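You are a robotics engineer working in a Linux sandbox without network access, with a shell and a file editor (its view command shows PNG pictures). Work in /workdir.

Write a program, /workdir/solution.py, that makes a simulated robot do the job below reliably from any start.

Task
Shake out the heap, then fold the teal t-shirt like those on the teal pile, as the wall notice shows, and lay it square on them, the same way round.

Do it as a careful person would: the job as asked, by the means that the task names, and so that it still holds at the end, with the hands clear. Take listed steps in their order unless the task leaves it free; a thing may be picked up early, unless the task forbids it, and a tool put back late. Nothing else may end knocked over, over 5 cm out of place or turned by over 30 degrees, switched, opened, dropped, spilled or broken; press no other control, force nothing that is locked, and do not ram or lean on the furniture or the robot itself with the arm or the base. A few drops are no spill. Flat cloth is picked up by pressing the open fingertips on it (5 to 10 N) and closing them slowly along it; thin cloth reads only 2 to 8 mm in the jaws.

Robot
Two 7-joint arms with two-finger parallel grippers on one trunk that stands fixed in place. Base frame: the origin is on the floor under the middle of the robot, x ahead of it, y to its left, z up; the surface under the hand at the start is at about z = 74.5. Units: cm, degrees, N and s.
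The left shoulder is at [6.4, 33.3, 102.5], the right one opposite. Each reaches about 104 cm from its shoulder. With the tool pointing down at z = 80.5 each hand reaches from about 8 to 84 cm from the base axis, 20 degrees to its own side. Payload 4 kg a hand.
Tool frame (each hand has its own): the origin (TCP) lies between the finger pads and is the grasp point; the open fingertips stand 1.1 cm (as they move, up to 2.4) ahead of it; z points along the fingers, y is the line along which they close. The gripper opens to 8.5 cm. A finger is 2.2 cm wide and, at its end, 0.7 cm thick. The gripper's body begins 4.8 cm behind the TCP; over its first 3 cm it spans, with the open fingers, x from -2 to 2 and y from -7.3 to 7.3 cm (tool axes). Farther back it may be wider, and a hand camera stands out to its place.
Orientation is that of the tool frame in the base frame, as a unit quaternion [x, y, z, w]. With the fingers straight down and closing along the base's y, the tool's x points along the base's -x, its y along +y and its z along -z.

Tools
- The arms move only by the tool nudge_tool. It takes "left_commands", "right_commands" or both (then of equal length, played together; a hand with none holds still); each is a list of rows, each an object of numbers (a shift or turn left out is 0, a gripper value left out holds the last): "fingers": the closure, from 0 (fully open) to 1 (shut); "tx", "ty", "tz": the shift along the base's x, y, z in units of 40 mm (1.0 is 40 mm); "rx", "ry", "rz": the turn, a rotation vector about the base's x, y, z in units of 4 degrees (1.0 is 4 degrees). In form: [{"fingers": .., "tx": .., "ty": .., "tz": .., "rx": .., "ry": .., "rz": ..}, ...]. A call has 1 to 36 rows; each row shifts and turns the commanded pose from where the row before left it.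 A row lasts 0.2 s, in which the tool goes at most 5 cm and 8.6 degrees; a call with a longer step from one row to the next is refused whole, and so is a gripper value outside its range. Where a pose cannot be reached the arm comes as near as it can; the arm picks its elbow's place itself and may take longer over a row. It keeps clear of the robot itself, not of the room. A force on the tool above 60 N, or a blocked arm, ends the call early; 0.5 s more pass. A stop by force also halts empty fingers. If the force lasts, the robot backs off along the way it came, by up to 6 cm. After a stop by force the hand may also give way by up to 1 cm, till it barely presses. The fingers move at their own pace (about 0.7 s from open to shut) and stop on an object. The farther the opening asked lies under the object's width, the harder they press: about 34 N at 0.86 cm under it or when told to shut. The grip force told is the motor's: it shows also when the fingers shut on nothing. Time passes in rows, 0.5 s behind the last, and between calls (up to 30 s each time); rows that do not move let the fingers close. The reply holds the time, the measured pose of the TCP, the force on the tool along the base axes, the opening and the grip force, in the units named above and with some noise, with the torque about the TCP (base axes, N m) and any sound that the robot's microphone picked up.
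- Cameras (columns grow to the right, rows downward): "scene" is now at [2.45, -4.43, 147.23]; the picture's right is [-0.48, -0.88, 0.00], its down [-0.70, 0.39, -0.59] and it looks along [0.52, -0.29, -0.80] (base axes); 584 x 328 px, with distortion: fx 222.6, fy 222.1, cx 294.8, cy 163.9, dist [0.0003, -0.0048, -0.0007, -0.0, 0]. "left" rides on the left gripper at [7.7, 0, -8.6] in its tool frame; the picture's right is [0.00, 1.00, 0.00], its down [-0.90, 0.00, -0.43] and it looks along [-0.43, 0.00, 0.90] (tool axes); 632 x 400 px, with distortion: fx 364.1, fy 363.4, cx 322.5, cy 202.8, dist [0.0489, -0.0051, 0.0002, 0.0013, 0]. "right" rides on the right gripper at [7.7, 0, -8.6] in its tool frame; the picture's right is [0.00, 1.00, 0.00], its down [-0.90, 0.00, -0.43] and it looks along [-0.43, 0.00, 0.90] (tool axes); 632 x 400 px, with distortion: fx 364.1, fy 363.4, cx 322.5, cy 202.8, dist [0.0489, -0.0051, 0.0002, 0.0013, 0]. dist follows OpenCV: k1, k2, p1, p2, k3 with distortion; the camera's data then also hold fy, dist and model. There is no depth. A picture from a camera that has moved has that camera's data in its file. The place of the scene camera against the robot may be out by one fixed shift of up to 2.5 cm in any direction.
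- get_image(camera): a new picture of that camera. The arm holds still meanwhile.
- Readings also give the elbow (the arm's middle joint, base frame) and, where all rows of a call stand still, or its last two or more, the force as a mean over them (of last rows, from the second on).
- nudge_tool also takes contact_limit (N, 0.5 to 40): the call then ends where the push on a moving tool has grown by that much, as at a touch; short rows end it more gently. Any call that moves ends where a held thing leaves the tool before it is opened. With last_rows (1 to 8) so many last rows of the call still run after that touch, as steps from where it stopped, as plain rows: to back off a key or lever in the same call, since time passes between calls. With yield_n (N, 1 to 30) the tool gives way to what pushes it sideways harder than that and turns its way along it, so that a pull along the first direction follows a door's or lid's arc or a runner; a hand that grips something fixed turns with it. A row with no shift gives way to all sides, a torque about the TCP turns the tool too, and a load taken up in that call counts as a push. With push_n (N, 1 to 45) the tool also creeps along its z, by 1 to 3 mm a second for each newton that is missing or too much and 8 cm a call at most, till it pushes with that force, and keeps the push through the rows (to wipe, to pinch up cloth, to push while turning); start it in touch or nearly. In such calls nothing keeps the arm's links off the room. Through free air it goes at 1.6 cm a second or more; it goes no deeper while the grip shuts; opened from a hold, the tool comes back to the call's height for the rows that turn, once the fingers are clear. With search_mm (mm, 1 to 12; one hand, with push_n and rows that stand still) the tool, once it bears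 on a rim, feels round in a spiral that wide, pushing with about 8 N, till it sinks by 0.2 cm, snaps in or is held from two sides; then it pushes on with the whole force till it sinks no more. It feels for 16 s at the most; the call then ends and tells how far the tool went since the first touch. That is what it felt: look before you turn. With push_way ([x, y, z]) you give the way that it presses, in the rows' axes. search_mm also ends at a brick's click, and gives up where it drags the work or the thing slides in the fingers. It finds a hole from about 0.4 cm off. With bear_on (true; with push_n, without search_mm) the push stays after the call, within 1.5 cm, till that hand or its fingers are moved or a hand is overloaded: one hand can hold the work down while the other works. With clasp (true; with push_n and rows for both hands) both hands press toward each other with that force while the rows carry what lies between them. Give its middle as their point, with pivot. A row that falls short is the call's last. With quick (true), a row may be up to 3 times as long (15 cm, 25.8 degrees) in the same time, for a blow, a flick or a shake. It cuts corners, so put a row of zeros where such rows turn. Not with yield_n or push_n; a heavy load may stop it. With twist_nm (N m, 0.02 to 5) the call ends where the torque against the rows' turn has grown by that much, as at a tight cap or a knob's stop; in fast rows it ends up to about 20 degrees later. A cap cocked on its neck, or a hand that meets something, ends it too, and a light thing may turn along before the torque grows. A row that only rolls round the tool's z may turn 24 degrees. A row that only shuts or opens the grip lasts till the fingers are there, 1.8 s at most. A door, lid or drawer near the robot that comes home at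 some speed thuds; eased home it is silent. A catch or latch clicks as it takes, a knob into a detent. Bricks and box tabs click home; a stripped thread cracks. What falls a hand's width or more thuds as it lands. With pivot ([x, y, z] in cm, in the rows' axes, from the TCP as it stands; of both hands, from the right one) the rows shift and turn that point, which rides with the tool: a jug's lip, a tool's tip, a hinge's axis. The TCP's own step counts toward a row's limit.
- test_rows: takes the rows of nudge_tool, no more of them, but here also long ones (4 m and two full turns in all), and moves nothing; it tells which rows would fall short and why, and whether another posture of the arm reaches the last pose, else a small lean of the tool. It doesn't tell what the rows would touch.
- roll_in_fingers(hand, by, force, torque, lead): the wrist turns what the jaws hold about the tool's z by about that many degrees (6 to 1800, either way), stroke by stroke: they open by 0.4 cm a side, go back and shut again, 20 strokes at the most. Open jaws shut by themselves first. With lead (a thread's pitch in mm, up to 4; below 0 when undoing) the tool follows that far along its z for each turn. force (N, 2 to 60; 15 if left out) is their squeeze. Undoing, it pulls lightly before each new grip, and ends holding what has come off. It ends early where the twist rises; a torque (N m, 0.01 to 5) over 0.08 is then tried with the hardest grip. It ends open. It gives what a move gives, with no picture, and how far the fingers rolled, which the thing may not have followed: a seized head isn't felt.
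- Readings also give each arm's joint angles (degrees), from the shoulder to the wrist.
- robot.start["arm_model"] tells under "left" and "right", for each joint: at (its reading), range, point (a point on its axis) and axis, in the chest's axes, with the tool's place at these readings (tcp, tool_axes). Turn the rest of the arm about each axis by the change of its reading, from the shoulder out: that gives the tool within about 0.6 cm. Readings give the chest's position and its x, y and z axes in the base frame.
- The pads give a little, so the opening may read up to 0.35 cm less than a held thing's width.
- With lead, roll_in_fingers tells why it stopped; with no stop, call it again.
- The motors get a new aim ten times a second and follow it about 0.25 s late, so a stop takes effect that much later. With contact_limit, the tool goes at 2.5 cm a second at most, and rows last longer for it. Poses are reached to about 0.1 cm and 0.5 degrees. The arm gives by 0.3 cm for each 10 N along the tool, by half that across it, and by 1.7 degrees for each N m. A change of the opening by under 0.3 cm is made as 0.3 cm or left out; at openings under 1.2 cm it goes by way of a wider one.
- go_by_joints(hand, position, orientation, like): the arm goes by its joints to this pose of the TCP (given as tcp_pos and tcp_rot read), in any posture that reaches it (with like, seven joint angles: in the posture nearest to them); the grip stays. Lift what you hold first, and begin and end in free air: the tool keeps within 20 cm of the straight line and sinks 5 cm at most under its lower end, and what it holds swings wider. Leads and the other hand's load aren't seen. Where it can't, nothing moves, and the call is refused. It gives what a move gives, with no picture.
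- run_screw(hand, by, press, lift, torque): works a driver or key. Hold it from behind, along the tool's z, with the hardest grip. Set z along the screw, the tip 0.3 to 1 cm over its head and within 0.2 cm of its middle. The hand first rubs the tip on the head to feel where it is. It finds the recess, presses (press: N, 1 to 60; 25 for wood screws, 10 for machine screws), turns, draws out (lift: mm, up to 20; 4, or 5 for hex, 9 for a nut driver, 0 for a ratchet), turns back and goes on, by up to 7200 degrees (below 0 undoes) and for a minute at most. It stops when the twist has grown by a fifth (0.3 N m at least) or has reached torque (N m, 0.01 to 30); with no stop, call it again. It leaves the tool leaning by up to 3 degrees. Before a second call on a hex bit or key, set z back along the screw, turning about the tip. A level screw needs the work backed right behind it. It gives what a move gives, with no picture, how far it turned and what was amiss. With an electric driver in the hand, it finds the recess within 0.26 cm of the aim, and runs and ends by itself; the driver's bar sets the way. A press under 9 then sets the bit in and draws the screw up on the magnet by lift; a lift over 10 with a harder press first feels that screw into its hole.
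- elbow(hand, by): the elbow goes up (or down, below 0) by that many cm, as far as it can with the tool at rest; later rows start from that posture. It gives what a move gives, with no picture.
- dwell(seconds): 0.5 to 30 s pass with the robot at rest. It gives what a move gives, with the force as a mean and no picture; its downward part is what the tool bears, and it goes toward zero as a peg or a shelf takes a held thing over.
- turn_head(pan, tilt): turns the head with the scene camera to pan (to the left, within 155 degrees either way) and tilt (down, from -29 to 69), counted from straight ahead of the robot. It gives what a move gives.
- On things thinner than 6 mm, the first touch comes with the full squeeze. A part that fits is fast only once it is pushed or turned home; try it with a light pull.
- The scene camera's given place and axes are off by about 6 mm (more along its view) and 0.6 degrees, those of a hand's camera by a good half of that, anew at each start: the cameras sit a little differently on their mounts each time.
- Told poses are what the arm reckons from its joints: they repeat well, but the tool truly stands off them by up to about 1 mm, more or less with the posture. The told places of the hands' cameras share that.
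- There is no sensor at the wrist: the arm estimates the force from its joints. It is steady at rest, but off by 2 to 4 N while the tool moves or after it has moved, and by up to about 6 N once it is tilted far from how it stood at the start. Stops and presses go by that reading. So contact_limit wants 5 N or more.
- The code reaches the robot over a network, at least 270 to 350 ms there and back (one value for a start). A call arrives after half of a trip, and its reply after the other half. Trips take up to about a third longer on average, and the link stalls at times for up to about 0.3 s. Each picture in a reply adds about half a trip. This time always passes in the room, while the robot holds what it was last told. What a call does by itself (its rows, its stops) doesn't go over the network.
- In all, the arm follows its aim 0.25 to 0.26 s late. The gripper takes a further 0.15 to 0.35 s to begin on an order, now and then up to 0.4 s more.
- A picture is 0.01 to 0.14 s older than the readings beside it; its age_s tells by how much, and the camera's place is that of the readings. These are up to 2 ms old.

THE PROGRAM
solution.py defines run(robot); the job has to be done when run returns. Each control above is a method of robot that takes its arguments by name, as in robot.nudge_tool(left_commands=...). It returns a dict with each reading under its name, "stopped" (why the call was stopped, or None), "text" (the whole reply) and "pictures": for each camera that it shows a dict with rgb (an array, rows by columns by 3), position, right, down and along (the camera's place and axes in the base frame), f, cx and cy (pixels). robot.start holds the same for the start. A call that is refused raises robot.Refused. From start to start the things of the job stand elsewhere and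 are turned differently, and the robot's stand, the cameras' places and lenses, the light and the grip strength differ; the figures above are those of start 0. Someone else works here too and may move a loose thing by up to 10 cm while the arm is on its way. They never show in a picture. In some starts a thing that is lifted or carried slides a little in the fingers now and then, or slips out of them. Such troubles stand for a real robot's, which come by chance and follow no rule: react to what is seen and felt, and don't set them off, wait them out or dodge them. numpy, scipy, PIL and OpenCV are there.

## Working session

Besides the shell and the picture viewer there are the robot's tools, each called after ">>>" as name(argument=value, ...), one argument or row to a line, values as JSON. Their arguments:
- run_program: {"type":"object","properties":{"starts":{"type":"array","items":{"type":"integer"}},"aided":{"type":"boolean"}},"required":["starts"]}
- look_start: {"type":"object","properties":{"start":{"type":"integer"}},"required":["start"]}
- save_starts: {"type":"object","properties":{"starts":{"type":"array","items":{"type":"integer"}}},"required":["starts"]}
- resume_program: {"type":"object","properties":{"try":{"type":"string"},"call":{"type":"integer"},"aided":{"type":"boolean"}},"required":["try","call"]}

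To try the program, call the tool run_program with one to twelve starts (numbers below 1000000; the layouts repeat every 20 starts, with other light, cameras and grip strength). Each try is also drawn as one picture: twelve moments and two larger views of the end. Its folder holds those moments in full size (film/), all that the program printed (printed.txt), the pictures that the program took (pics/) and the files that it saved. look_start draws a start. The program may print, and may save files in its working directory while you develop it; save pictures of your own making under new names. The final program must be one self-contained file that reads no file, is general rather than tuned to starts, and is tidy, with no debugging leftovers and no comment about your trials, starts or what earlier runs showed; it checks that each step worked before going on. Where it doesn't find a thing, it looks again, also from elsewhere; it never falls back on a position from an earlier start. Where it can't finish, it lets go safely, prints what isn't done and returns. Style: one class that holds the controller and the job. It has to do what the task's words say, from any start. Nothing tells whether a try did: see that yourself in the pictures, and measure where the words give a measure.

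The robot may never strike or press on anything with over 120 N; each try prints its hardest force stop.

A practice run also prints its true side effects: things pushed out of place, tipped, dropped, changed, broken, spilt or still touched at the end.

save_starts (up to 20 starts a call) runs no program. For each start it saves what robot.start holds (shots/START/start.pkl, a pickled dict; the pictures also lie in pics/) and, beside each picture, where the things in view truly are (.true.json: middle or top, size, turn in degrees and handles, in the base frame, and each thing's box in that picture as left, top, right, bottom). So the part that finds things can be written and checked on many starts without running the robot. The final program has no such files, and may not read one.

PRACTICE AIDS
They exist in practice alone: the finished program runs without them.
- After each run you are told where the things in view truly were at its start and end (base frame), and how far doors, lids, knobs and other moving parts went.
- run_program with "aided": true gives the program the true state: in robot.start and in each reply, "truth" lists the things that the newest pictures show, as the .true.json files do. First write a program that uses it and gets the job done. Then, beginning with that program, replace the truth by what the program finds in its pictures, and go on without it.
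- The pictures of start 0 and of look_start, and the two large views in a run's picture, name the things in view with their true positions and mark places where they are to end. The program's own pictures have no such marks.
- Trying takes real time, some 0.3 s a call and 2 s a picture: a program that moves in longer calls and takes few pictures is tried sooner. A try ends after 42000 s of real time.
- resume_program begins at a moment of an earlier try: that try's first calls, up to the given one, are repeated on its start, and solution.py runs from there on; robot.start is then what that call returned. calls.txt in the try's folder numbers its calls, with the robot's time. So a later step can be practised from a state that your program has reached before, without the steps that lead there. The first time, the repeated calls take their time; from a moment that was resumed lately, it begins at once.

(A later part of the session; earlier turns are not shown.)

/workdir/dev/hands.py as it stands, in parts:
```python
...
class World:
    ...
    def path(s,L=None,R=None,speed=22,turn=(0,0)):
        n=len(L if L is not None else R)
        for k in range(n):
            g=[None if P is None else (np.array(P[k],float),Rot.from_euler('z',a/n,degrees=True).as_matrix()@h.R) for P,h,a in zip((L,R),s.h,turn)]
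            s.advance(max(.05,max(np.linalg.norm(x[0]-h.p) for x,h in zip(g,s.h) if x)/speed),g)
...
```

```bash
cd /workdir/dev; cat cloth.py; cat render.py
```

```text
"""My own rough two-layer t-shirt simulator (table frame, z from the table top)."""
import numpy as np, scipy.sparse as sp, cv2
from scipy.spatial import Delaunay, cKDTree
from jit import *
F=np.float32; I=np.int32
HALF=dict(hem=(22.5,0),pit=(22.5,44),cuff=(29.5,38.5),tip=(35.5,48.5),sh=(22,61.5),neck=(8.5,65.5))
def seg(a,b,h):
    n=max(1,round(np.hypot(*np.subtract(b,a))/h)); return list(np.linspace(a,b,n+1)[:-1])
def mesh(h,H=HALF):
    P=[];T=[];side=[];ids={}
    for f in (0,1):
        drop=(1.8,8.0)[f]; a=np.linspace(0,np.pi/2,200); arc=np.c_[H['neck'][0]*np.cos(a),H['neck'][1]-drop*np.sin(a)]
        s=np.r_[0,np.cumsum(np.hypot(*np.diff(arc,axis=0).T))]; t=np.linspace(0,s[-1],round(s[-1]/h)+1); arc=np.c_[np.interp(t,s,arc[:,0]),np.interp(t,s,arc[:,1])]; arc[-1,0]=0
        O=[];S=[]
        for a,b,sewn in (((0,0),H['hem'],0),(H['hem'],H['pit'],1),(H['pit'],H['cuff'],1),(H['cuff'],H['tip'],0),(H['tip'],H['sh'],1),(H['sh'],H['neck'],1)):
            q=seg(a,b,h); O+=q; S+=[sewn or (k==0 and a!=(0,0)) for k in range(len(q))]
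        O+=list(arc); S+=[1]+[0]*(len(arc)-1); O=np.array(O); O=np.r_[O,O[-2:0:-1]*[-1,1]]; S=S+S[-2:0:-1]
        gx,gy=np.meshgrid(np.arange(-40,40)*h,np.arange(0,90)*h*.866); gx=gx+(np.arange(90)%2)[:,None]*h/2
        G=np.c_[gx.ravel(),gy.ravel()]+f*np.array([.5*h,.29*h])+np.random.default_rng(f).normal(0,.04*h,(gx.size,2)); c=O.astype(F)
        G=np.array([g for g in G if abs(g[0])<40 and g[1]<70 and cv2.pointPolygonTest(c,(float(g[0]),float(g[1])),True)>.55*h])
        Q=np.r_[O,G]
        for it in range(4):
            t=Delaunay(Q).simplices; t=t[[cv2.pointPolygonTest(c,tuple(map(float,m)),True)>.05 for m in Q[t].mean(1)]]
            if it<3:
                acc=np.zeros_like(Q); np.add.at(acc,t.ravel(),np.repeat(Q[t].mean(1),3,0)); n=np.bincount(t.ravel(),minlength=len(Q)); Q[len(O):]=(acc/np.maximum(n,1)[:,None])[len(O):]
        m=[]
        for k,q in enumerate(Q):
            key=tuple(q.round(3)) if k<len(O) and S[k] else (f,k)+(0,)
            if key not in ids: ids[key]=len(P); P.append([*q,0 if len(key)==2 else 2*f-1])
            m.append(ids[key])
        t=np.array(m)[t]; T.append(t if f else t[:,::-1]); side+=[f]*len(t)
    return np.array(P),np.vstack(T),np.array(side)
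def batches(C,dummy,rng):
    todo=list(rng.permutation(len(C))); out=[]
    while todo:
        used=set(); b=[]; k=0
        while len(b)<16 and k<min(len(todo),200):
            if used.isdisjoint(C[todo[k]]): used.update(C[todo[k]]); b.append(todo.pop(k))
            else: k+=1
        out+=b+[-1]*(16-len(b))
    return np.array(out)
class Cloth:
    def __init__(s,h=1.9,Lb=1.3,mu_t=.5,mu_c=.4,th=.2,dt=6e-4,drag=1.0,H=HALF):
        rng=np.random.default_rng(0); s.h=h; s.dt=dt; s.th=th; s.H=H
        s.M,s.T,s.side=mesh(h,H); M,T=s.M,s.T; s.n=n=len(M); s.N=N=(n+4+15)//16*16
        s.x,s.xp,s.v,s.f,s.nrm=(np.zeros((3,N),F) for _ in range(5)); s.w=np.zeros(N,F); s.w[:n]=1
        s.x[:,n:]=np.array([[0],[80],[400]])+np.arange(N-n)*3
        em={}
        for k,t in enumerate(T):
            for a in range(3): em.setdefault(tuple(sorted((t[a],t[(a+1)%3]))),[]).append((t[(a+2)%3],s.side[k]))
        s.opp=np.array([[o[0][0],o[-1][0] if len(o)>1 else -1] for o in em.values()]); s.heal=None
        s.E=E=np.array(list(em)); Hg=np.array([[*e,o[0][0],o[1][0]] for e,o in em.items() if len(o)==2 and o[0][1]==o[1][1]])
        A=sp.coo_matrix((np.ones(2*len(E)),(E.ravel(),E[:,::-1].ravel())),(n,n)).tocsr(); s.avg=(sp.diags(1/np.asarray(A.sum(1)).ravel())@A).astype(F)
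        P=M[:,:2]; L=np.linalg.norm(P[E[:,0]]-P[E[:,1]],axis=1); s.L=L
        cr=lambda a,b:a[:,0]*b[:,1]-a[:,1]*b[:,0]
        area=np.abs(cr(P[T[:,1]]-P[T[:,0]],P[T[:,2]]-P[T[:,0]])).sum()/2/n
        e=P[Hg[:,1]]-P[Hg[:,0]]; le=np.linalg.norm(e,axis=1); W=np.zeros((len(Hg),4)); hs=0
        for k in (2,3):
            d=P[Hg[:,k]]-P[Hg[:,0]]; hk=np.abs(cr(e,d))/le; t=(d*e).sum(1)/le**2; W[:,k]=1/hk; W[:,0]-=(1-t)/hk; W[:,1]-=t/hk; hs=hs+hk
        Kb=981*Lb**3/area*le/(hs/2)
        o=batches(E,n,rng); ei=np.where(o[:,None]<0,[n,n+1],E[o]).T.astype(I).copy(); eL=np.where(o<0,3,L[o]).astype(F); s.ne=len(o)
        o=batches(Hg,n,rng); hi=np.where(o[:,None]<0,n+np.arange(4),Hg[o]).T.astype(I).copy(); hW=np.where(o[:,None]<0,0,W[o]).T.astype(F).copy(); hK=Kb[o].astype(F); s.nh=len(o)
        x,xp,v,f,w=s.x,s.xp,s.v,s.f,s.w; s.p=p=np.zeros(16,F); s.pi=pi=np.zeros(4,I); s.set_pile(66,76,0)
        def integrate():
            X=ld(x); U=ld(v); Nn=ld(s.nrm); Fo=ld(f); Wv=ld(w); vn=dot(U,Nn); k=vn*(vabs(vn)*(.03*drag)+1.0*drag); st(xp,X)
            a=[Fo[j]-Nn[j]*k-U[j]*(.5*drag) for j in range(3)]; a[2]=a[2]-981
            st(x,[X[j]+(U[j]+a[j]*Wv*dt)*dt for j in range(3)])
        def stretch():
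            a,b=ld(ei); A,B=gat(x,a),gat(x,b); wa,wb=gat(w,a),gat(w,b); d=sub(B,A); l=sqrt(dot(d,d)+1e-8); C=l-ld(eL)
            C=sel(C<0,C*.02,C*.7)/(l*(wa+wb+1e-6)); sca(x,a,add(A,scl(d,C*wa))); sca(x,b,sub(B,scl(d,C*wb)))
        def bend():
            ii=ld(hi); Wk=ld(hW); C=None; X0=gat(x,ii[0])
            for k in (1,2,3): t=scl(sub(gat(x,ii[k]),X0),Wk[k]); C=t if C is None else add(C,t)
            C=scl(C,ld(hK)*(vmin(dot(C,C),4)*.2+1))
            for k in range(4): sca(f,ii[k],sub(gat(f,ii[k]),scl(C,Wk[k])))
        def world():
            X=ld(x); Xp=ld(xp); Wv=ld(w)
            def push(X,dist,nv,mu):
                pen=vmax(th/2-dist,0)*Wv; X=add(X,scl(nv,pen)); d=sub(X,Xp); t=sub(d,scl(nv,dot(d,nv)))
                return sub(X,scl(t,vmin(pen*mu*rsqrt(dot(t,t)+1e-16),1)))
            c,sn=par(p,4),par(p,5); a=X[0]-par(p,2); b=X[1]-par(p,3); lx=a*c+b*sn; ly=b*c-a*sn
            dx=lx-clamp(lx,-13.1,13.1); dy=ly-clamp(ly,-17.4,17.4); q=[dx*c-dy*sn,dx*sn+dy*c,vmax(X[2]-2.7,0)+1e-5]; l=sqrt(dot(q,q))
            X=push(X,l-1.2,scl(q,1/l),mu_c*1.2)
            q=[X[0]*0,vmin(X[1]-49.4,0),X[2]-clamp(X[2],-2.5,-1)+1e-6]; l=sqrt(dot(q,q)); X=push(X,l-1,scl(q,1/l),mu_t)
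            X=[vmax(X[0],-68),vmin(X[1],121.5),vmax(X[2],-74.4)]; st(x,X); st(v,scl(sub(X,Xp),1/dt))
        s.kint,s.kstr,s.kbend,s.kworld=(Kernel(k) for k in (integrate,stretch,bend,world))
        s.lists=[]; CAP=600000; AC=80000; s.iota=np.arange(AC,dtype=I); s.perm=np.zeros(AC,I); HB=19
        s.Tt=T.T.astype(I).copy(); s.Et=E.T.astype(I).copy(); s.cand=cand=np.zeros((2,CAP+32),I); act=np.zeros((2,AC+32),I); s.act=act
        s.stamp=0; s.known=np.zeros(0,np.int64); s.ncross=0; s.fixes=0
        for kind in 'te':
            nb=len(T) if kind=='t' else len(E); na=n if kind=='t' else nb
            B=np.zeros((7,nb+32),F); B[:3,nb:]=1e5; Bi=np.zeros(nb+32,I); A=np.zeros((7,na),F); Ai=np.zeros(na,I); lo=np.zeros(na,I); hi_=np.zeros(na,I)
            ci=np.zeros((4,AC),I); cw=np.zeros((4,AC),F); cm=np.zeros((4,AC),F); cn=np.zeros((3,AC),F); cr0=np.zeros((3,AC),F); cth=np.zeros(AC,F); ck=np.zeros(AC,I); cs=np.zeros(AC,I)
            hk=np.zeros(1<<HB,I); hv=np.zeros((6,1<<HB),F)
            def broad():
                a=old(A); b=ld(B); d=sub(a[:3],b[:3]); u=sub(a[3:6],b[3:6]); u2=dot(u,u)+1e-6; r=a[6]+b[6]+u2*rsqrt(u2)*par(p,0)
                emit(dot(d,d)<r*r,cand,[old(Ai),ld(Bi)])
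            def geom(a,b):
                if kind=='t':
                    ii=[a]+gat(s.Tt,b); X=[gat(x,i) for i in ii]; e1=sub(X[2],X[1]); e2=sub(X[3],X[1]); q=sub(X[0],X[1])
                    a11,a12,a22,b1,b2=dot(e1,e1)+1e-6,dot(e1,e2),dot(e2,e2)+1e-6,dot(q,e1),dot(q,e2); det=1/(a11*a22-a12*a12+1e-7)
                    s_=(b1*a22-b2*a12)*det; t_=(b2*a11-b1*a12)*det; inner=(s_>0)&(t_>0)&(s_+t_<1)
                    s1=clamp(b1/a11,0,1); t2=clamp(b2/a22,0,1); t3=clamp((b2-b1+a11-a12)/(a11+a22-2*a12),0,1); s3=1-t3
                    d1=s1*(s1*a11-2*b1); d2=t2*(t2*a22-2*b2); d3=s3*(s3*a11+2*t3*a12-2*b1)+t3*(t3*a22-2*b2)
                    m=d1<d2; sb=m&s1; tb=andn(m,t2); m=d3<vmin(d1,d2); s_=sel(inner,s_,sel(m,s3,sb)); t_=sel(inner,t_,sel(m,t3,tb))
                    Wk=[const(1),s_+t_-1,-s_,-t_]; r=sub(q,add(scl(e1,s_),scl(e2,t_))); bad=ieq(a,ii[1])|ieq(a,ii[2])|ieq(a,ii[3])
                else:
                    ii=gat(s.Et,a)+gat(s.Et,b); X=[gat(x,i) for i in ii]; e1=sub(X[1],X[0]); e2=sub(X[3],X[2]); q=sub(X[0],X[2])
                    a11,a12,a22,b1,b2=dot(e1,e1)+1e-6,dot(e1,e2),dot(e2,e2)+1e-6,dot(q,e1),dot(q,e2)
                    s_=clamp((a12*b2-b1*a22)/(a11*a22-a12*a12+1e-5),0,1); t_=clamp((a12*s_+b2)/a22,0,1); s_=clamp((a12*t_-b1)/a11,0,1)
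                    inner=(s_>0)&(s_<1)&(t_>0)&(t_<1); Wk=[1-s_,s_,t_-1,-t_]; r=sub(add(q,scl(e1,s_)),scl(e2,t_))
                    bad=ieq(ii[0],ii[2])|ieq(ii[0],ii[3])|ieq(ii[1],ii[2])|ieq(ii[1],ii[3])
                return ii,Wk,r,inner,bad,s_,t_
            def mix(arr,ii,Wk):
                X0=gat(arr,ii[0]); r=None
                for k in (1,2,3): t=scl(sub(gat(arr,ii[k]),X0),Wk[k]); r=t if r is None else add(r,t)
                return r
            def narrow():
                a,b=ld(cand); ii,Wk,r,inner,bad,s_,t_=geom(a,b); l=sqrt(dot(r,r)+1e-12); u=mix(v,ii,Wk)
                ok=l+vmin(dot(u,r)/l,0)*par(p,0)*1.3<th+.06+sqrt(dot(u,u))*par(p,0)*.5
                if kind=='e': ok=ok&(inner|(l<th*.6))
                else: ok=ok&(inner|(l<th*1.6))
                emit(andn(bad,ok),act,[a,b])
            def setup():
                a,b=gat(act,ld(s.perm)); ii,Wk,r,inner,bad,s_,t_=geom(a,b); l=sqrt(dot(r,r)+1e-12); nv=scl(r,1/l)
                key=iadd(imul(a,iconst(16384)),b) if kind=='t' else iadd(imul(iadd(a,b),iconst(16411)),imul(a,b))
                sl=shr(imul(key,iconst(2654435761)),iconst(32-HB)); seen=ieq(gat(hk,sl),iadd(key,par(pi,0))); o=gat(hv,sl)
                sg=1 if kind=='t' else sel(a<b,const(1),const(-1))
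                if kind=='e': sg=sel(iadd(a,iconst(1<<29))<iadd(b,iconst(1<<29)),const(1),const(-1)); o=scl(o,sg)
                flip=seen&inner&(dot(nv,o[:3])<-.5); sgn=sel(flip,const(-1),const(1)); nv=scl(nv,sgn)
                st(ci,ii); st(cw,Wk); m=[Wk[k]*gat(w,ii[k]) for k in range(4)]; den=1/(m[0]*Wk[0]+m[1]*Wk[1]+m[2]*Wk[2]+m[3]*Wk[3]+.05)
                st(cm,scl(m,den)); st(cn,nv); st(cr0,[r[j]-(seen&o[3+j]) for j in range(3)]); st(cth,vmin(l*sgn+.05,th)); st(ck,key); st(cs,sl); st(sgs,sg if kind=='e' else const(1))
            sgs=np.zeros(AC,F)
            def solve():
                ii=ld(ci); Wk=ld(cw); X=[gat(x,i) for i in ii]; r=None
                for k in (1,2,3): t=scl(sub(X[k],X[0]),Wk[k]); r=t if r is None else add(r,t)
                nv=ld(cn); lam=vmax(ld(cth)-dot(r,nv),0); d=sub(r,ld(cr0)); t=sub(d,scl(nv,dot(d,nv)))
                dl=sub(scl(nv,lam),scl(t,vmin(lam*mu_c*rsqrt(dot(t,t)+1e-16),1))); st(cr0,add(r,dl)); m=ld(cm); on=lam>0
                for k in range(4): sca(x,ii[k],add(X[k],scl(dl,m[k])),on)
            def save():
                r=mix(x,ld(ci),ld(cw)); sl=ld(cs); sca(hk,sl,iadd(ld(ck),par(pi,1))); sca(hv,sl,scl(ld(cn)+sub(r,ld(cr0)),ld(sgs)))
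            s.lists.append(dict(kind=kind,A=A,Ai=Ai,B=B,Bi=Bi,lo=lo,hi=hi_,nb=nb,n=0,broad=Kernel(broad,lo,hi_,CAP),narrow=Kernel(narrow,cap=AC-32),setup=Kernel(setup),solve=Kernel(solve),save=Kernel(save)))
        xA,xB=s.lists[1],s.lists[0]; s.xlo=np.zeros(len(E),I); s.xhi=np.zeros(len(E),I)
        def xbroad():
            a=old(xA['A']); b=ld(xB['B']); d=sub(a[:3],b[:3]); u=sub(a[3:6],b[3:6]); r=(a[6]+b[6])*.92+sqrt(dot(u,u))*par(p,0); emit(dot(d,d)<r*r,cand,[old(xA['Ai']),ld(xB['Bi'])])
        def cross(a,b): return [a[1]*b[2]-a[2]*b[1],a[2]*b[0]-a[0]*b[2],a[0]*b[1]-a[1]*b[0]]
        def xnarrow():
            a,b=ld(cand); ii=gat(s.Et,a)+gat(s.Tt,b); X=[gat(x,i) for i in ii]; d=sub(X[1],X[0]); e1=sub(X[3],X[2]); e2=sub(X[4],X[2]); pp=cross(d,e2); det=1/(dot(e1,pp)+1e-9)
            o=sub(X[0],X[2]); q=cross(o,e1); u_=dot(o,pp)*det; v_=dot(d,q)*det; w_=dot(e2,q)*det; bad=None
            for i in ii[:2]:
                for j in ii[2:]: bad=ieq(i,j) if bad is None else bad|ieq(i,j)
            emit(andn(bad,(u_>0)&(v_>0)&(u_+v_<1)&(w_>0)&(w_<1)),act,[a,b])
        s.kxb=Kernel(xbroad,s.xlo,s.xhi,CAP); s.kxn=Kernel(xnarrow,cap=AC-32)
        s.t=0; s.still=0
        s.VT=sp.coo_matrix((np.ones(T.size,F),(T.ravel(),np.repeat(np.arange(len(T)),3))),(n,len(T))).tocsr(); s.count=0
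    def set_pile(s,u,v,deg): s.pile=(u,v,deg); s.p[2:6]=u,v,np.cos(np.radians(deg)),np.sin(np.radians(deg))
    @property
    def X(s): return s.x[:,:s.n].T
    def flat(s,u,v,deg,face_up=False):
        a=np.radians(deg-90); sg=1 if face_up else -1; px=s.M[:,0]*sg; py=s.M[:,1]-32
        s.x[:,:s.n]=u+px*np.cos(a)-py*np.sin(a),v+px*np.sin(a)+py*np.cos(a),s.th*1.1+sg*s.M[:,2]*s.th*.55; s.v[:]=0; s.still=0
    def near(s,px,py): return int(np.argmin(np.hypot(s.M[:,0]-px,s.M[:,1]-py)))
    def contacts(s,T):
        s.p[0]=T; s.stamp+=1; s.pi[:2]=(s.stamp-1)*7%1000003,s.stamp*7%1000003; n=s.n
        xv=np.concatenate([s.x[:,:n],s.v[:,:n]]); ax=int(np.argmax(xv[:3].std(1))); vm=min(1.,2*T*float(np.abs(xv[3+ax]-xv[3+ax].mean()).max()))
        for L in s.lists:
            if L['kind']=='t':
                q=[xv.take(i,1) for i in s.Tt]; c=(q[0]+q[1]+q[2])*F(1/3); r=np.sqrt(np.max([((k[:3]-c[:3])**2).sum(0) for k in q],0))
                if s.count%4==0:
                    a,b=q[1][:3]-q[0][:3],q[2][:3]-q[0][:3]; nn=s.VT@np.stack([a[1]*b[2]-a[2]*b[1],a[2]*b[0]-a[0]*b[2],a[0]*b[1]-a[1]*b[0]],1); s.nrm[:,:n]=(nn/(np.linalg.norm(nn,axis=1)[:,None]+.3)).T
            else:
                q=[xv.take(i,1) for i in s.Et]; c=(q[0]+q[1])*F(.5); r=np.sqrt(((q[0][:3]-c[:3])**2).sum(0))
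            o=np.argsort(c[ax]); nb=L['nb']; B=L['B']; B[:6,:nb]=c.take(o,1); B[6,:nb]=r[o]; L['Bi'][:nb]=o; key=B[ax,:nb]; R=s.h*.75
            if L['kind']=='t':
                o=np.argsort(xv[ax]); L['A'][:6]=xv.take(o,1); L['A'][6]=s.th*.6; L['Ai'][:]=o; k=L['A'][ax]
                L['lo'][:]=4*np.searchsorted(key,k-R-vm); L['hi'][:]=4*np.searchsorted(key,k+R+vm)
            else:
                L['A'][:]=B[:,:nb]; L['A'][6]+=s.th*.2; L['Ai'][:]=o; L['lo'][:]=4*(s.iota[:nb]+1); L['hi'][:]=4*np.searchsorted(key,key+1.2*s.h+vm)
            m=L['broad'].f(len(L['Ai'])); L['m']=m; s.cand[:,m:m+16]=0 if L['kind']=='e' else [[s.T[0,0]],[0]]
            m=L['narrow'].f(m) if m else 0; nbt=(m+15)//16; L['n']=16*nbt
            if m:
                s.perm[:16*nbt]=np.minimum(s.iota[:nbt,None]+s.iota[:16]*nbt,m-1).ravel(); L['setup'].f(16*nbt)
        key=s.lists[0]['B'][ax,:len(s.T)]; k=s.lists[1]['A'][ax]; s.xlo[:]=4*np.searchsorted(key,k-s.h*1.1); s.xhi[:]=4*np.searchsorted(key,k+s.h*1.1)
        s.xm=m=s.kxb.f(len(k)); s.cand[:,m:m+16]=0; s.x0=s.x.copy()
    def untangle(s):
        from scipy.sparse.csgraph import connected_components
        links=np.zeros((0,5),I); x=s.x
        for it in range(8):
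            m=s.kxn.f(s.xm); a,b=s.act[0,:m].astype(np.int64),s.act[1,:m]; key=a*65536+b
            new=~np.isin(key,s.known) if m else key
            if not m or not new.any(): break
            links=np.r_[links,np.c_[s.E[a[new]],s.T[b[new]]]]; ids,inv=np.unique(links,return_inverse=True); inv=inv.reshape(-1,5)
            lab=np.arange(len(ids))
            for _ in range(20):
                old=lab.copy(); np.minimum.at(lab,inv.ravel(),np.repeat(lab[inv].min(1),5)); lab=lab[lab]
                if (old==lab).all(): break
            wt=np.where(s.w[ids]>0,1,30.); tot=np.bincount(lab,wt)+1e-9
            for j in range(3):
                x[j,ids]=s.x0[j,ids]+(np.bincount(lab,wt*(x[j,ids]-s.x0[j,ids]))/tot)[lab]; s.v[j,ids]=(np.bincount(lab,wt*s.v[j,ids])/tot)[lab]
            s.fixes+=1
        s.known=key; s.ncross=m
    def plan(s):
        vm=float(np.sqrt(((s.v[:,:s.n]**2).sum(0)).max())); s.vmax=vm
        return int(np.clip(.6/(vm+1)/s.dt/4,1,4))*4
    def step(s,k):
        s.contacts(k*s.dt); s.count+=1; sol=[(L['solve'].f,L['n']) for L in s.lists if L['n']]; N=s.N
        for i in range(k):
            if i%4==0: s.f[:]=0; s.kbend.f(s.nh)
            s.kint.f(N); s.kstr.f(s.ne)
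            for f,m in sol: f(m)
            s.kworld.f(N)
        s.untangle()
        for L in s.lists:
            if L['n']: L['save'].f(L['n'])
        V=s.v[:,:s.n]; V+=((s.avg@V.T).T-V)*(s.w[:s.n]*F(25*k*s.dt)); s.t+=k*s.dt
    def run(s,T):
        t=s.t+T
        while s.t<t: s.step(s.plan())
import numpy as np, cv2
def raster(uv,z,T,W,H):
    """returns triangle id, barycentrics, depth per pixel"""
    P=uv[T].astype(np.float32); Zt=z[T]; ok=(Zt.min(1)>1.0)
    lo=np.maximum(np.ceil(P.min(1)),0).astype(int); hi=np.minimum(np.floor(P.max(1)),[W-1,H-1]).astype(int); sz=hi-lo+1
    e1=P[:,1]-P[:,0]; e2=P[:,2]-P[:,0]; det=e1[:,0]*e2[:,1]-e1[:,1]*e2[:,0]
    ids=np.nonzero(ok&(sz>0).all(1)&(np.abs(det)>1e-6))[0]; D=np.zeros(W*H,np.float32); tid=np.full(W*H,-1); B=np.zeros((W*H,2),np.float32)
    cnt=sz[ids].prod(1); cs=np.cumsum(cnt)
    for part in np.split(ids,np.searchsorted(cs,np.arange(1,cs[-1]//1500000+1)*1500000) if len(ids) else []):
        if not len(part): continue
        c=sz[part].prod(1); t=np.repeat(part,c); k=np.arange(c.sum())-np.repeat(np.cumsum(c)-c,c); y,x=np.divmod(k,sz[t,0]); x+=lo[t,0]; y+=lo[t,1]
        dx=(x-P[t,0,0]).astype(np.float32); dy=(y-P[t,0,1]).astype(np.float32); a=(dx*e2[t,1]-dy*e2[t,0])/det[t]; b=(dy*e1[t,0]-dx*e1[t,1])/det[t]
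        m=(a>=0)&(b>=0)&(a+b<=1); t,a,b,px=t[m],a[m],b[m],(y*W+x)[m]
        iz=((1-a-b)/Zt[t,0]+a/Zt[t,1]+b/Zt[t,2]).astype(np.float32); np.maximum.at(D,px,iz); m=D[px]==iz
        tid[px[m]]=t[m]; B[px[m],0]=a[m]; B[px[m],1]=b[m]
    return tid,B,np.where(D>0,1/np.maximum(D,1e-9),1e4)
def print_colour(x,y):
    """colour of the shirt's front at pattern x,y"""
    c=np.tile(np.array([50,104,108],np.float32),(len(x),1)); d=67-y; ax=np.abs(x)
    c[((ax<2.6)&(d>16.5)&(d<26)&~((ax<1.9)&(d>17.3)&(d<25.6)))|((ax<2.8)&(d>26)&(d<29.5))|((ax<8)&(d>31)&(d<34.5)&(np.sin(x*4.5)>-.6))]=(205,202,178)
    c[(ax<1.1)&(d>19.8)&(d<25)]=(210,130,55); return c
def cloth_pixels(cl,X,tid,B,view):
    T=cl.T; fn=np.cross(X[T[:,1]]-X[T[:,0]],X[T[:,2]]-X[T[:,0]]); fn/=np.linalg.norm(fn,axis=1)[:,None]+1e-9
    vn=np.zeros((2,len(X),3)); np.add.at(vn,(np.repeat(cl.side,3),T.ravel()),np.repeat(fn,3,0))
    w=np.c_[1-B.sum(1),B]; n=(vn[cl.side[tid][:,None],T[tid]]*w[...,None]).sum(1); n/=np.linalg.norm(n,axis=1)[:,None]+1e-9
    out=(fn[tid]*view).sum(1)<0; n*=np.where(out,1,-1)[:,None]; m=(cl.M[T[tid],:2]*w[...,None]).sum(1)
    c=print_colour(np.where(out&(cl.side[tid]==1),m[:,0],99),m[:,1])
    return c*(.62+.42*np.clip(n@np.array([.25,-.35,.9]),-.3,1))[:,None]
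def ao(img,D,sc):
    d=np.minimum(D,300).astype(np.float32); o=np.clip((d-cv2.GaussianBlur(np.minimum(d,cv2.erode(d,np.ones((9,9)))+4),(0,0),sc)).clip(0,2)*.28,0,.4)
    return img*(1-o*(d<cv2.erode(d,np.ones((9,9)))+8))[...,None]
def view(cl,X=None,box=(-70,90,35,123),s=3.,el=90):
    """debug view, orthographic from above (el=90) or obliquely from the robot's side"""
    X=np.array(cl.X if X is None else X,float); W,H=int((box[1]-box[0])*s),int((box[3]-box[2])*s); e=np.radians(el)
    pr=lambda X:np.c_[(X[:,0]-box[0])*s,(box[3]-(box[2]+(X[:,1]-box[2])*np.sin(e)+X[:,2]*np.cos(e)))*s]
    tid,B,D=raster(pr(X),250-X[:,2]*np.sin(e)+X[:,1]*np.cos(e),cl.T,W,H); img=np.full((H*W,3),150,np.float32); m=tid>=0
    img=img.reshape(H,W,3); u,v,a=cl.pile; a=np.radians(a); c=np.array([[-14.3,-18.6],[14.3,-18.6],[14.3,18.6],[-14.3,18.6]])@np.array([[np.cos(a),np.sin(a)],[-np.sin(a),np.cos(a)]])+[u,v]
    cv2.fillPoly(img,[pr(np.c_[c,np.full(4,3.9)]).round().astype(np.int32)],(190,120,120)); cv2.polylines(img,[pr(np.array([[-66,48.4,0],[126,48.4,0],[126,121,0],[-66,121,0.]])).astype(np.int32)],True,(90,60,30))
    img=img.reshape(-1,3); img[m]=cloth_pixels(cl,X,tid[m],B[m],np.array([0,np.cos(e),-np.sin(e)]))*1.35
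    return ao(img.reshape(H,W,3),np.where(m,D,250 if el==90 else D[m].max()).reshape(H,W),2).clip(0,255).astype(np.uint8)[...,::-1].copy()
def sheet(ims,cols,path='/workdir/dev/o.png'):
    H_,W_=max(i.shape[0] for i in ims),max(i.shape[1] for i in ims); ims=[np.pad(i,((0,H_-i.shape[0]),(0,W_-i.shape[1]),(0,0))) for i in ims]
    ims=list(ims)+[ims[0]*0]*(-len(ims)%cols); cv2.imwrite(path,np.vstack([np.hstack(ims[i:i+cols]) for i in range(0,len(ims),cols)]))
```

```bash
cd /workdir/dev; tail -n 25 ../runs/028_start20/log.txt | cut -c1-200; ls ../runs/028_start20/pics | tail -14; ls ../runs/028_start18/pics | tail -14; ls ../runs/028_start26/pics | tail -14; grep -n "==" ../runs/028_start20/log.txt ../runs/028_start26/log.txt | head -50
```

```text
#99[303.6|8027] bear<pinch(1) L[-32.1  56.6  -0.3] F[-3  0  7] g5.67
#100[304.6|8063] bear<pinch(1) L[-32.1  56.6  -0.4] F[-4 -1  9] g5.71
#101[307.5|8186] pinch<turn_over(6) L[-31.6  56.6   0.9] F[1 2 3] g0.71 R[-35.   77.9   1.7] F[-1 -1 -1] g0.67
#102 pic left shirt [[-14.5, 83.4, 3.5], [-31.4, 80.0, 3.5], [-22.5, 75.0, 1.0], [-32.8, 71.6, 1.0]] neck [-22.3  87.1   0.2] open 0.28 top 4.7
#103 pic right
#104[313.9|8539] turn_over<attempt(16) L[23.9 63.8  6.6] F[0 2 1] g0.67 q68,80,-23,31,9,18,12 R[21.7 84.9  6.8] F[2 0 2] g0.63 q-109,94,-81,77,26,57,7
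#105 pic left shirt [[-3.0, 84.9, 4.5], [18.6, 87.2, 4.5], [9.5, 77.7, 5.7], [19.7, 77.9, 6.4]] neck [ 4.7 88.2  4.1] open 0.26 top 10.2 pile [11.5 73.7 16. ] [11.7 73.8 14. ]
#106 pic scene
== check_stack
#107[321.6|8719] look<check_stack(25) L[-27.9  37.9  15.9] F[2 0 0] g2.16 q38,31,-9,90,6,44,2 R[11.8 68.4 51. ] F[ 1 -1  2] g8.48 q-105,12,-93,67,21,93,-26
#108 pic right shirt [[-3.0, 84.9, 4.5], [18.4, 87.5, 4.3], [9.5, 77.7, 5.6], [19.7, 78.1, 6.0]] neck [ 4.7 88.2  4.1] open 0.28 top 9.1
#109[327.9] joints right like[-49.   0. -18.  67.  18.  93. -26.] q[-61.   0. -28.  67.   3.  90. -12.] None
#110[329.8|8741] attempt(4) R[21.6 68.3 39. ] F[-1  0  2] g8.48
#111 pic right shirt [[-3.0, 84.9, 4.5], [18.4, 87.5, 4.3], [9.5, 77.7, 5.6], [19.7, 78.1, 6.0]] neck [ 4.7 88.2  4.1] open 0.28 top 9.1 pile [11.5 73.7 16. ] [11.7 73.8 14. ]
#112[332.3|8748] attempt(5) R[ 1.5 68.3 39. ] F[ 1 -1  2] g8.48
#113 pic right
== return_pile
#114[334.6|8755] look<find_pile(4) R[11.7 68.3 51. ] F[-2  0  0] g8.48
#115 pic right shirt [[-3.0, 84.9, 4.5], [18.4, 87.5, 4.3], [9.5, 77.7, 5.6], [19.7, 78.1, 6.0]] neck [ 4.7 88.2  4.1] open 0.28 top 9.1
   fit find_pile [11.  74.2 15.2] 0.7
#116[340.2|8821] push_pile<move_pile(19) R[ 3.1 74.9 -0.3] F[-1 -1 -2] g8.48 q-10,50,8,90,18,48,-120
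#117[345.0|8980] push_pile<move_pile(19) R[48.4 80.9 -0.3] F[2 0 1] g8.48 q-58,55,10,78,17,44,-89
#118[349.2|9003] look<find_pile(16) R[65.8 70.7 50.9] F[ 0 -2  0] g8.48 q-104,31,-20,29,3,93,46
#119 pic right shirt [[56.7, 91.5, 4.5], [77.4, 85.5, 4.3], [65.5, 80.0, 5.6], [75.0, 76.4, 5.9]] neck [65.1 91.6  4.1] open 0.28 top 9.1
   fit find_pile [65.1 76.  -6.4] 0.71
136_left.json
136_left.png
137_scene.json
137_scene.png
139_right.json
139_right.png
142_right.json
142_right.png
145_right.json
145_right.png
147_right.json
147_right.png
151_right.json
151_right.png
108_left.json
108_left.png
109_scene.json
109_scene.png
111_right.json
111_right.png
115_right.json
115_right.png
117_right.json
117_right.png
119_right.json
119_right.png
124_right.json
124_right.png
108_left.json
108_left.png
109_scene.json
109_scene.png
111_right.json
111_right.png
115_right.json
115_right.png
117_right.json
117_right.png
119_right.json
119_right.png
123_right.json
123_right.png
../runs/028_start20/log.txt:3:== clear_pile
../runs/028_start20/log.txt:4:== return_pile
../runs/028_start20/log.txt:10:== hang_and_shake
../runs/028_start20/log.txt:23:== spread_by_the_ends
../runs/028_start20/log.txt:29:== lay_by_a_side
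../runs/028_start20/log.txt:38:== lay_to_the_right
../runs/028_start20/log.txt:39:== find_side
../runs/028_start20/log.txt:50:== fold_left_side
../runs/028_start20/log.txt:56:== find_side
../runs/028_start20/log.txt:68:== fold_right_side
../runs/028_start20/log.txt:73:== lay_to_the_right
../runs/028_start20/log.txt:74:== find_side
../runs/028_start20/log.txt:85:== fold_left_side
../runs/028_start20/log.txt:91:== find_side
../runs/028_start20/log.txt:102:== fold_right_side
../runs/028_start20/log.txt:107:== fold_hem
../runs/028_start20/log.txt:120:== slide_package
../runs/028_start20/log.txt:127:== fetch_pile
../runs/028_start20/log.txt:144:== turn_over
../runs/028_start20/log.txt:161:== check_stack
../runs/028_start20/log.txt:169:== return_pile
../runs/028_start26/log.txt:3:== clear_pile
../runs/028_start26/log.txt:4:== return_pile
../runs/028_start26/log.txt:10:== hang_and_shake
../runs/028_start26/log.txt:22:== spread_by_the_ends
../runs/028_start26/log.txt:27:== lay_by_a_side
../runs/028_start26/log.txt:38:== lay_to_the_right
../runs/028_start26/log.txt:39:== find_side
../runs/028_start26/log.txt:51:== fold_left_side
../runs/028_start26/log.txt:57:== find_side
../runs/028_start26/log.txt:68:== fold_right_side
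../runs/028_start26/log.txt:73:== fold_hem
../runs/028_start26/log.txt:86:== slide_package
../runs/028_start26/log.txt:93:== fetch_pile
../runs/028_start26/log.txt:109:== turn_over
../runs/028_start26/log.txt:124:== check_stack
../runs/028_start26/log.txt:132:== return_pile
```

```bash
cd /workdir/dev; python3 -c "
import cv2,numpy as np
def im(r,n): return cv2.imread(f'../runs/028_start{r}/pics/{n}_right.png')
import glob,os
rows=[]
for r,last in ((20,'145'),(18,'117'),(26,'117')):
    fs=sorted(glob.glob(f'../runs/028_start{r}/pics/*_right.png')); ns=[os.path.basename(f)[:3] for f in fs]; print(r,ns[-12:])
    i=ns.index(last); rows.append(np.hstack([im(r,ns[i-4])[:,80:560],im(r,ns[i-1])[:,80:560],im(r,ns[i+1])[:,80:560]]))
cv2.imwrite('o.png',np.vstack(rows))"
```

```text
20 ['104', '109', '111', '117', '121', '123', '134', '139', '142', '145', '147', '151']
18 ['077', '082', '085', '091', '095', '097', '105', '111', '115', '117', '119', '124']
26 ['078', '083', '086', '091', '095', '097', '106', '111', '115', '117', '119', '123']
```

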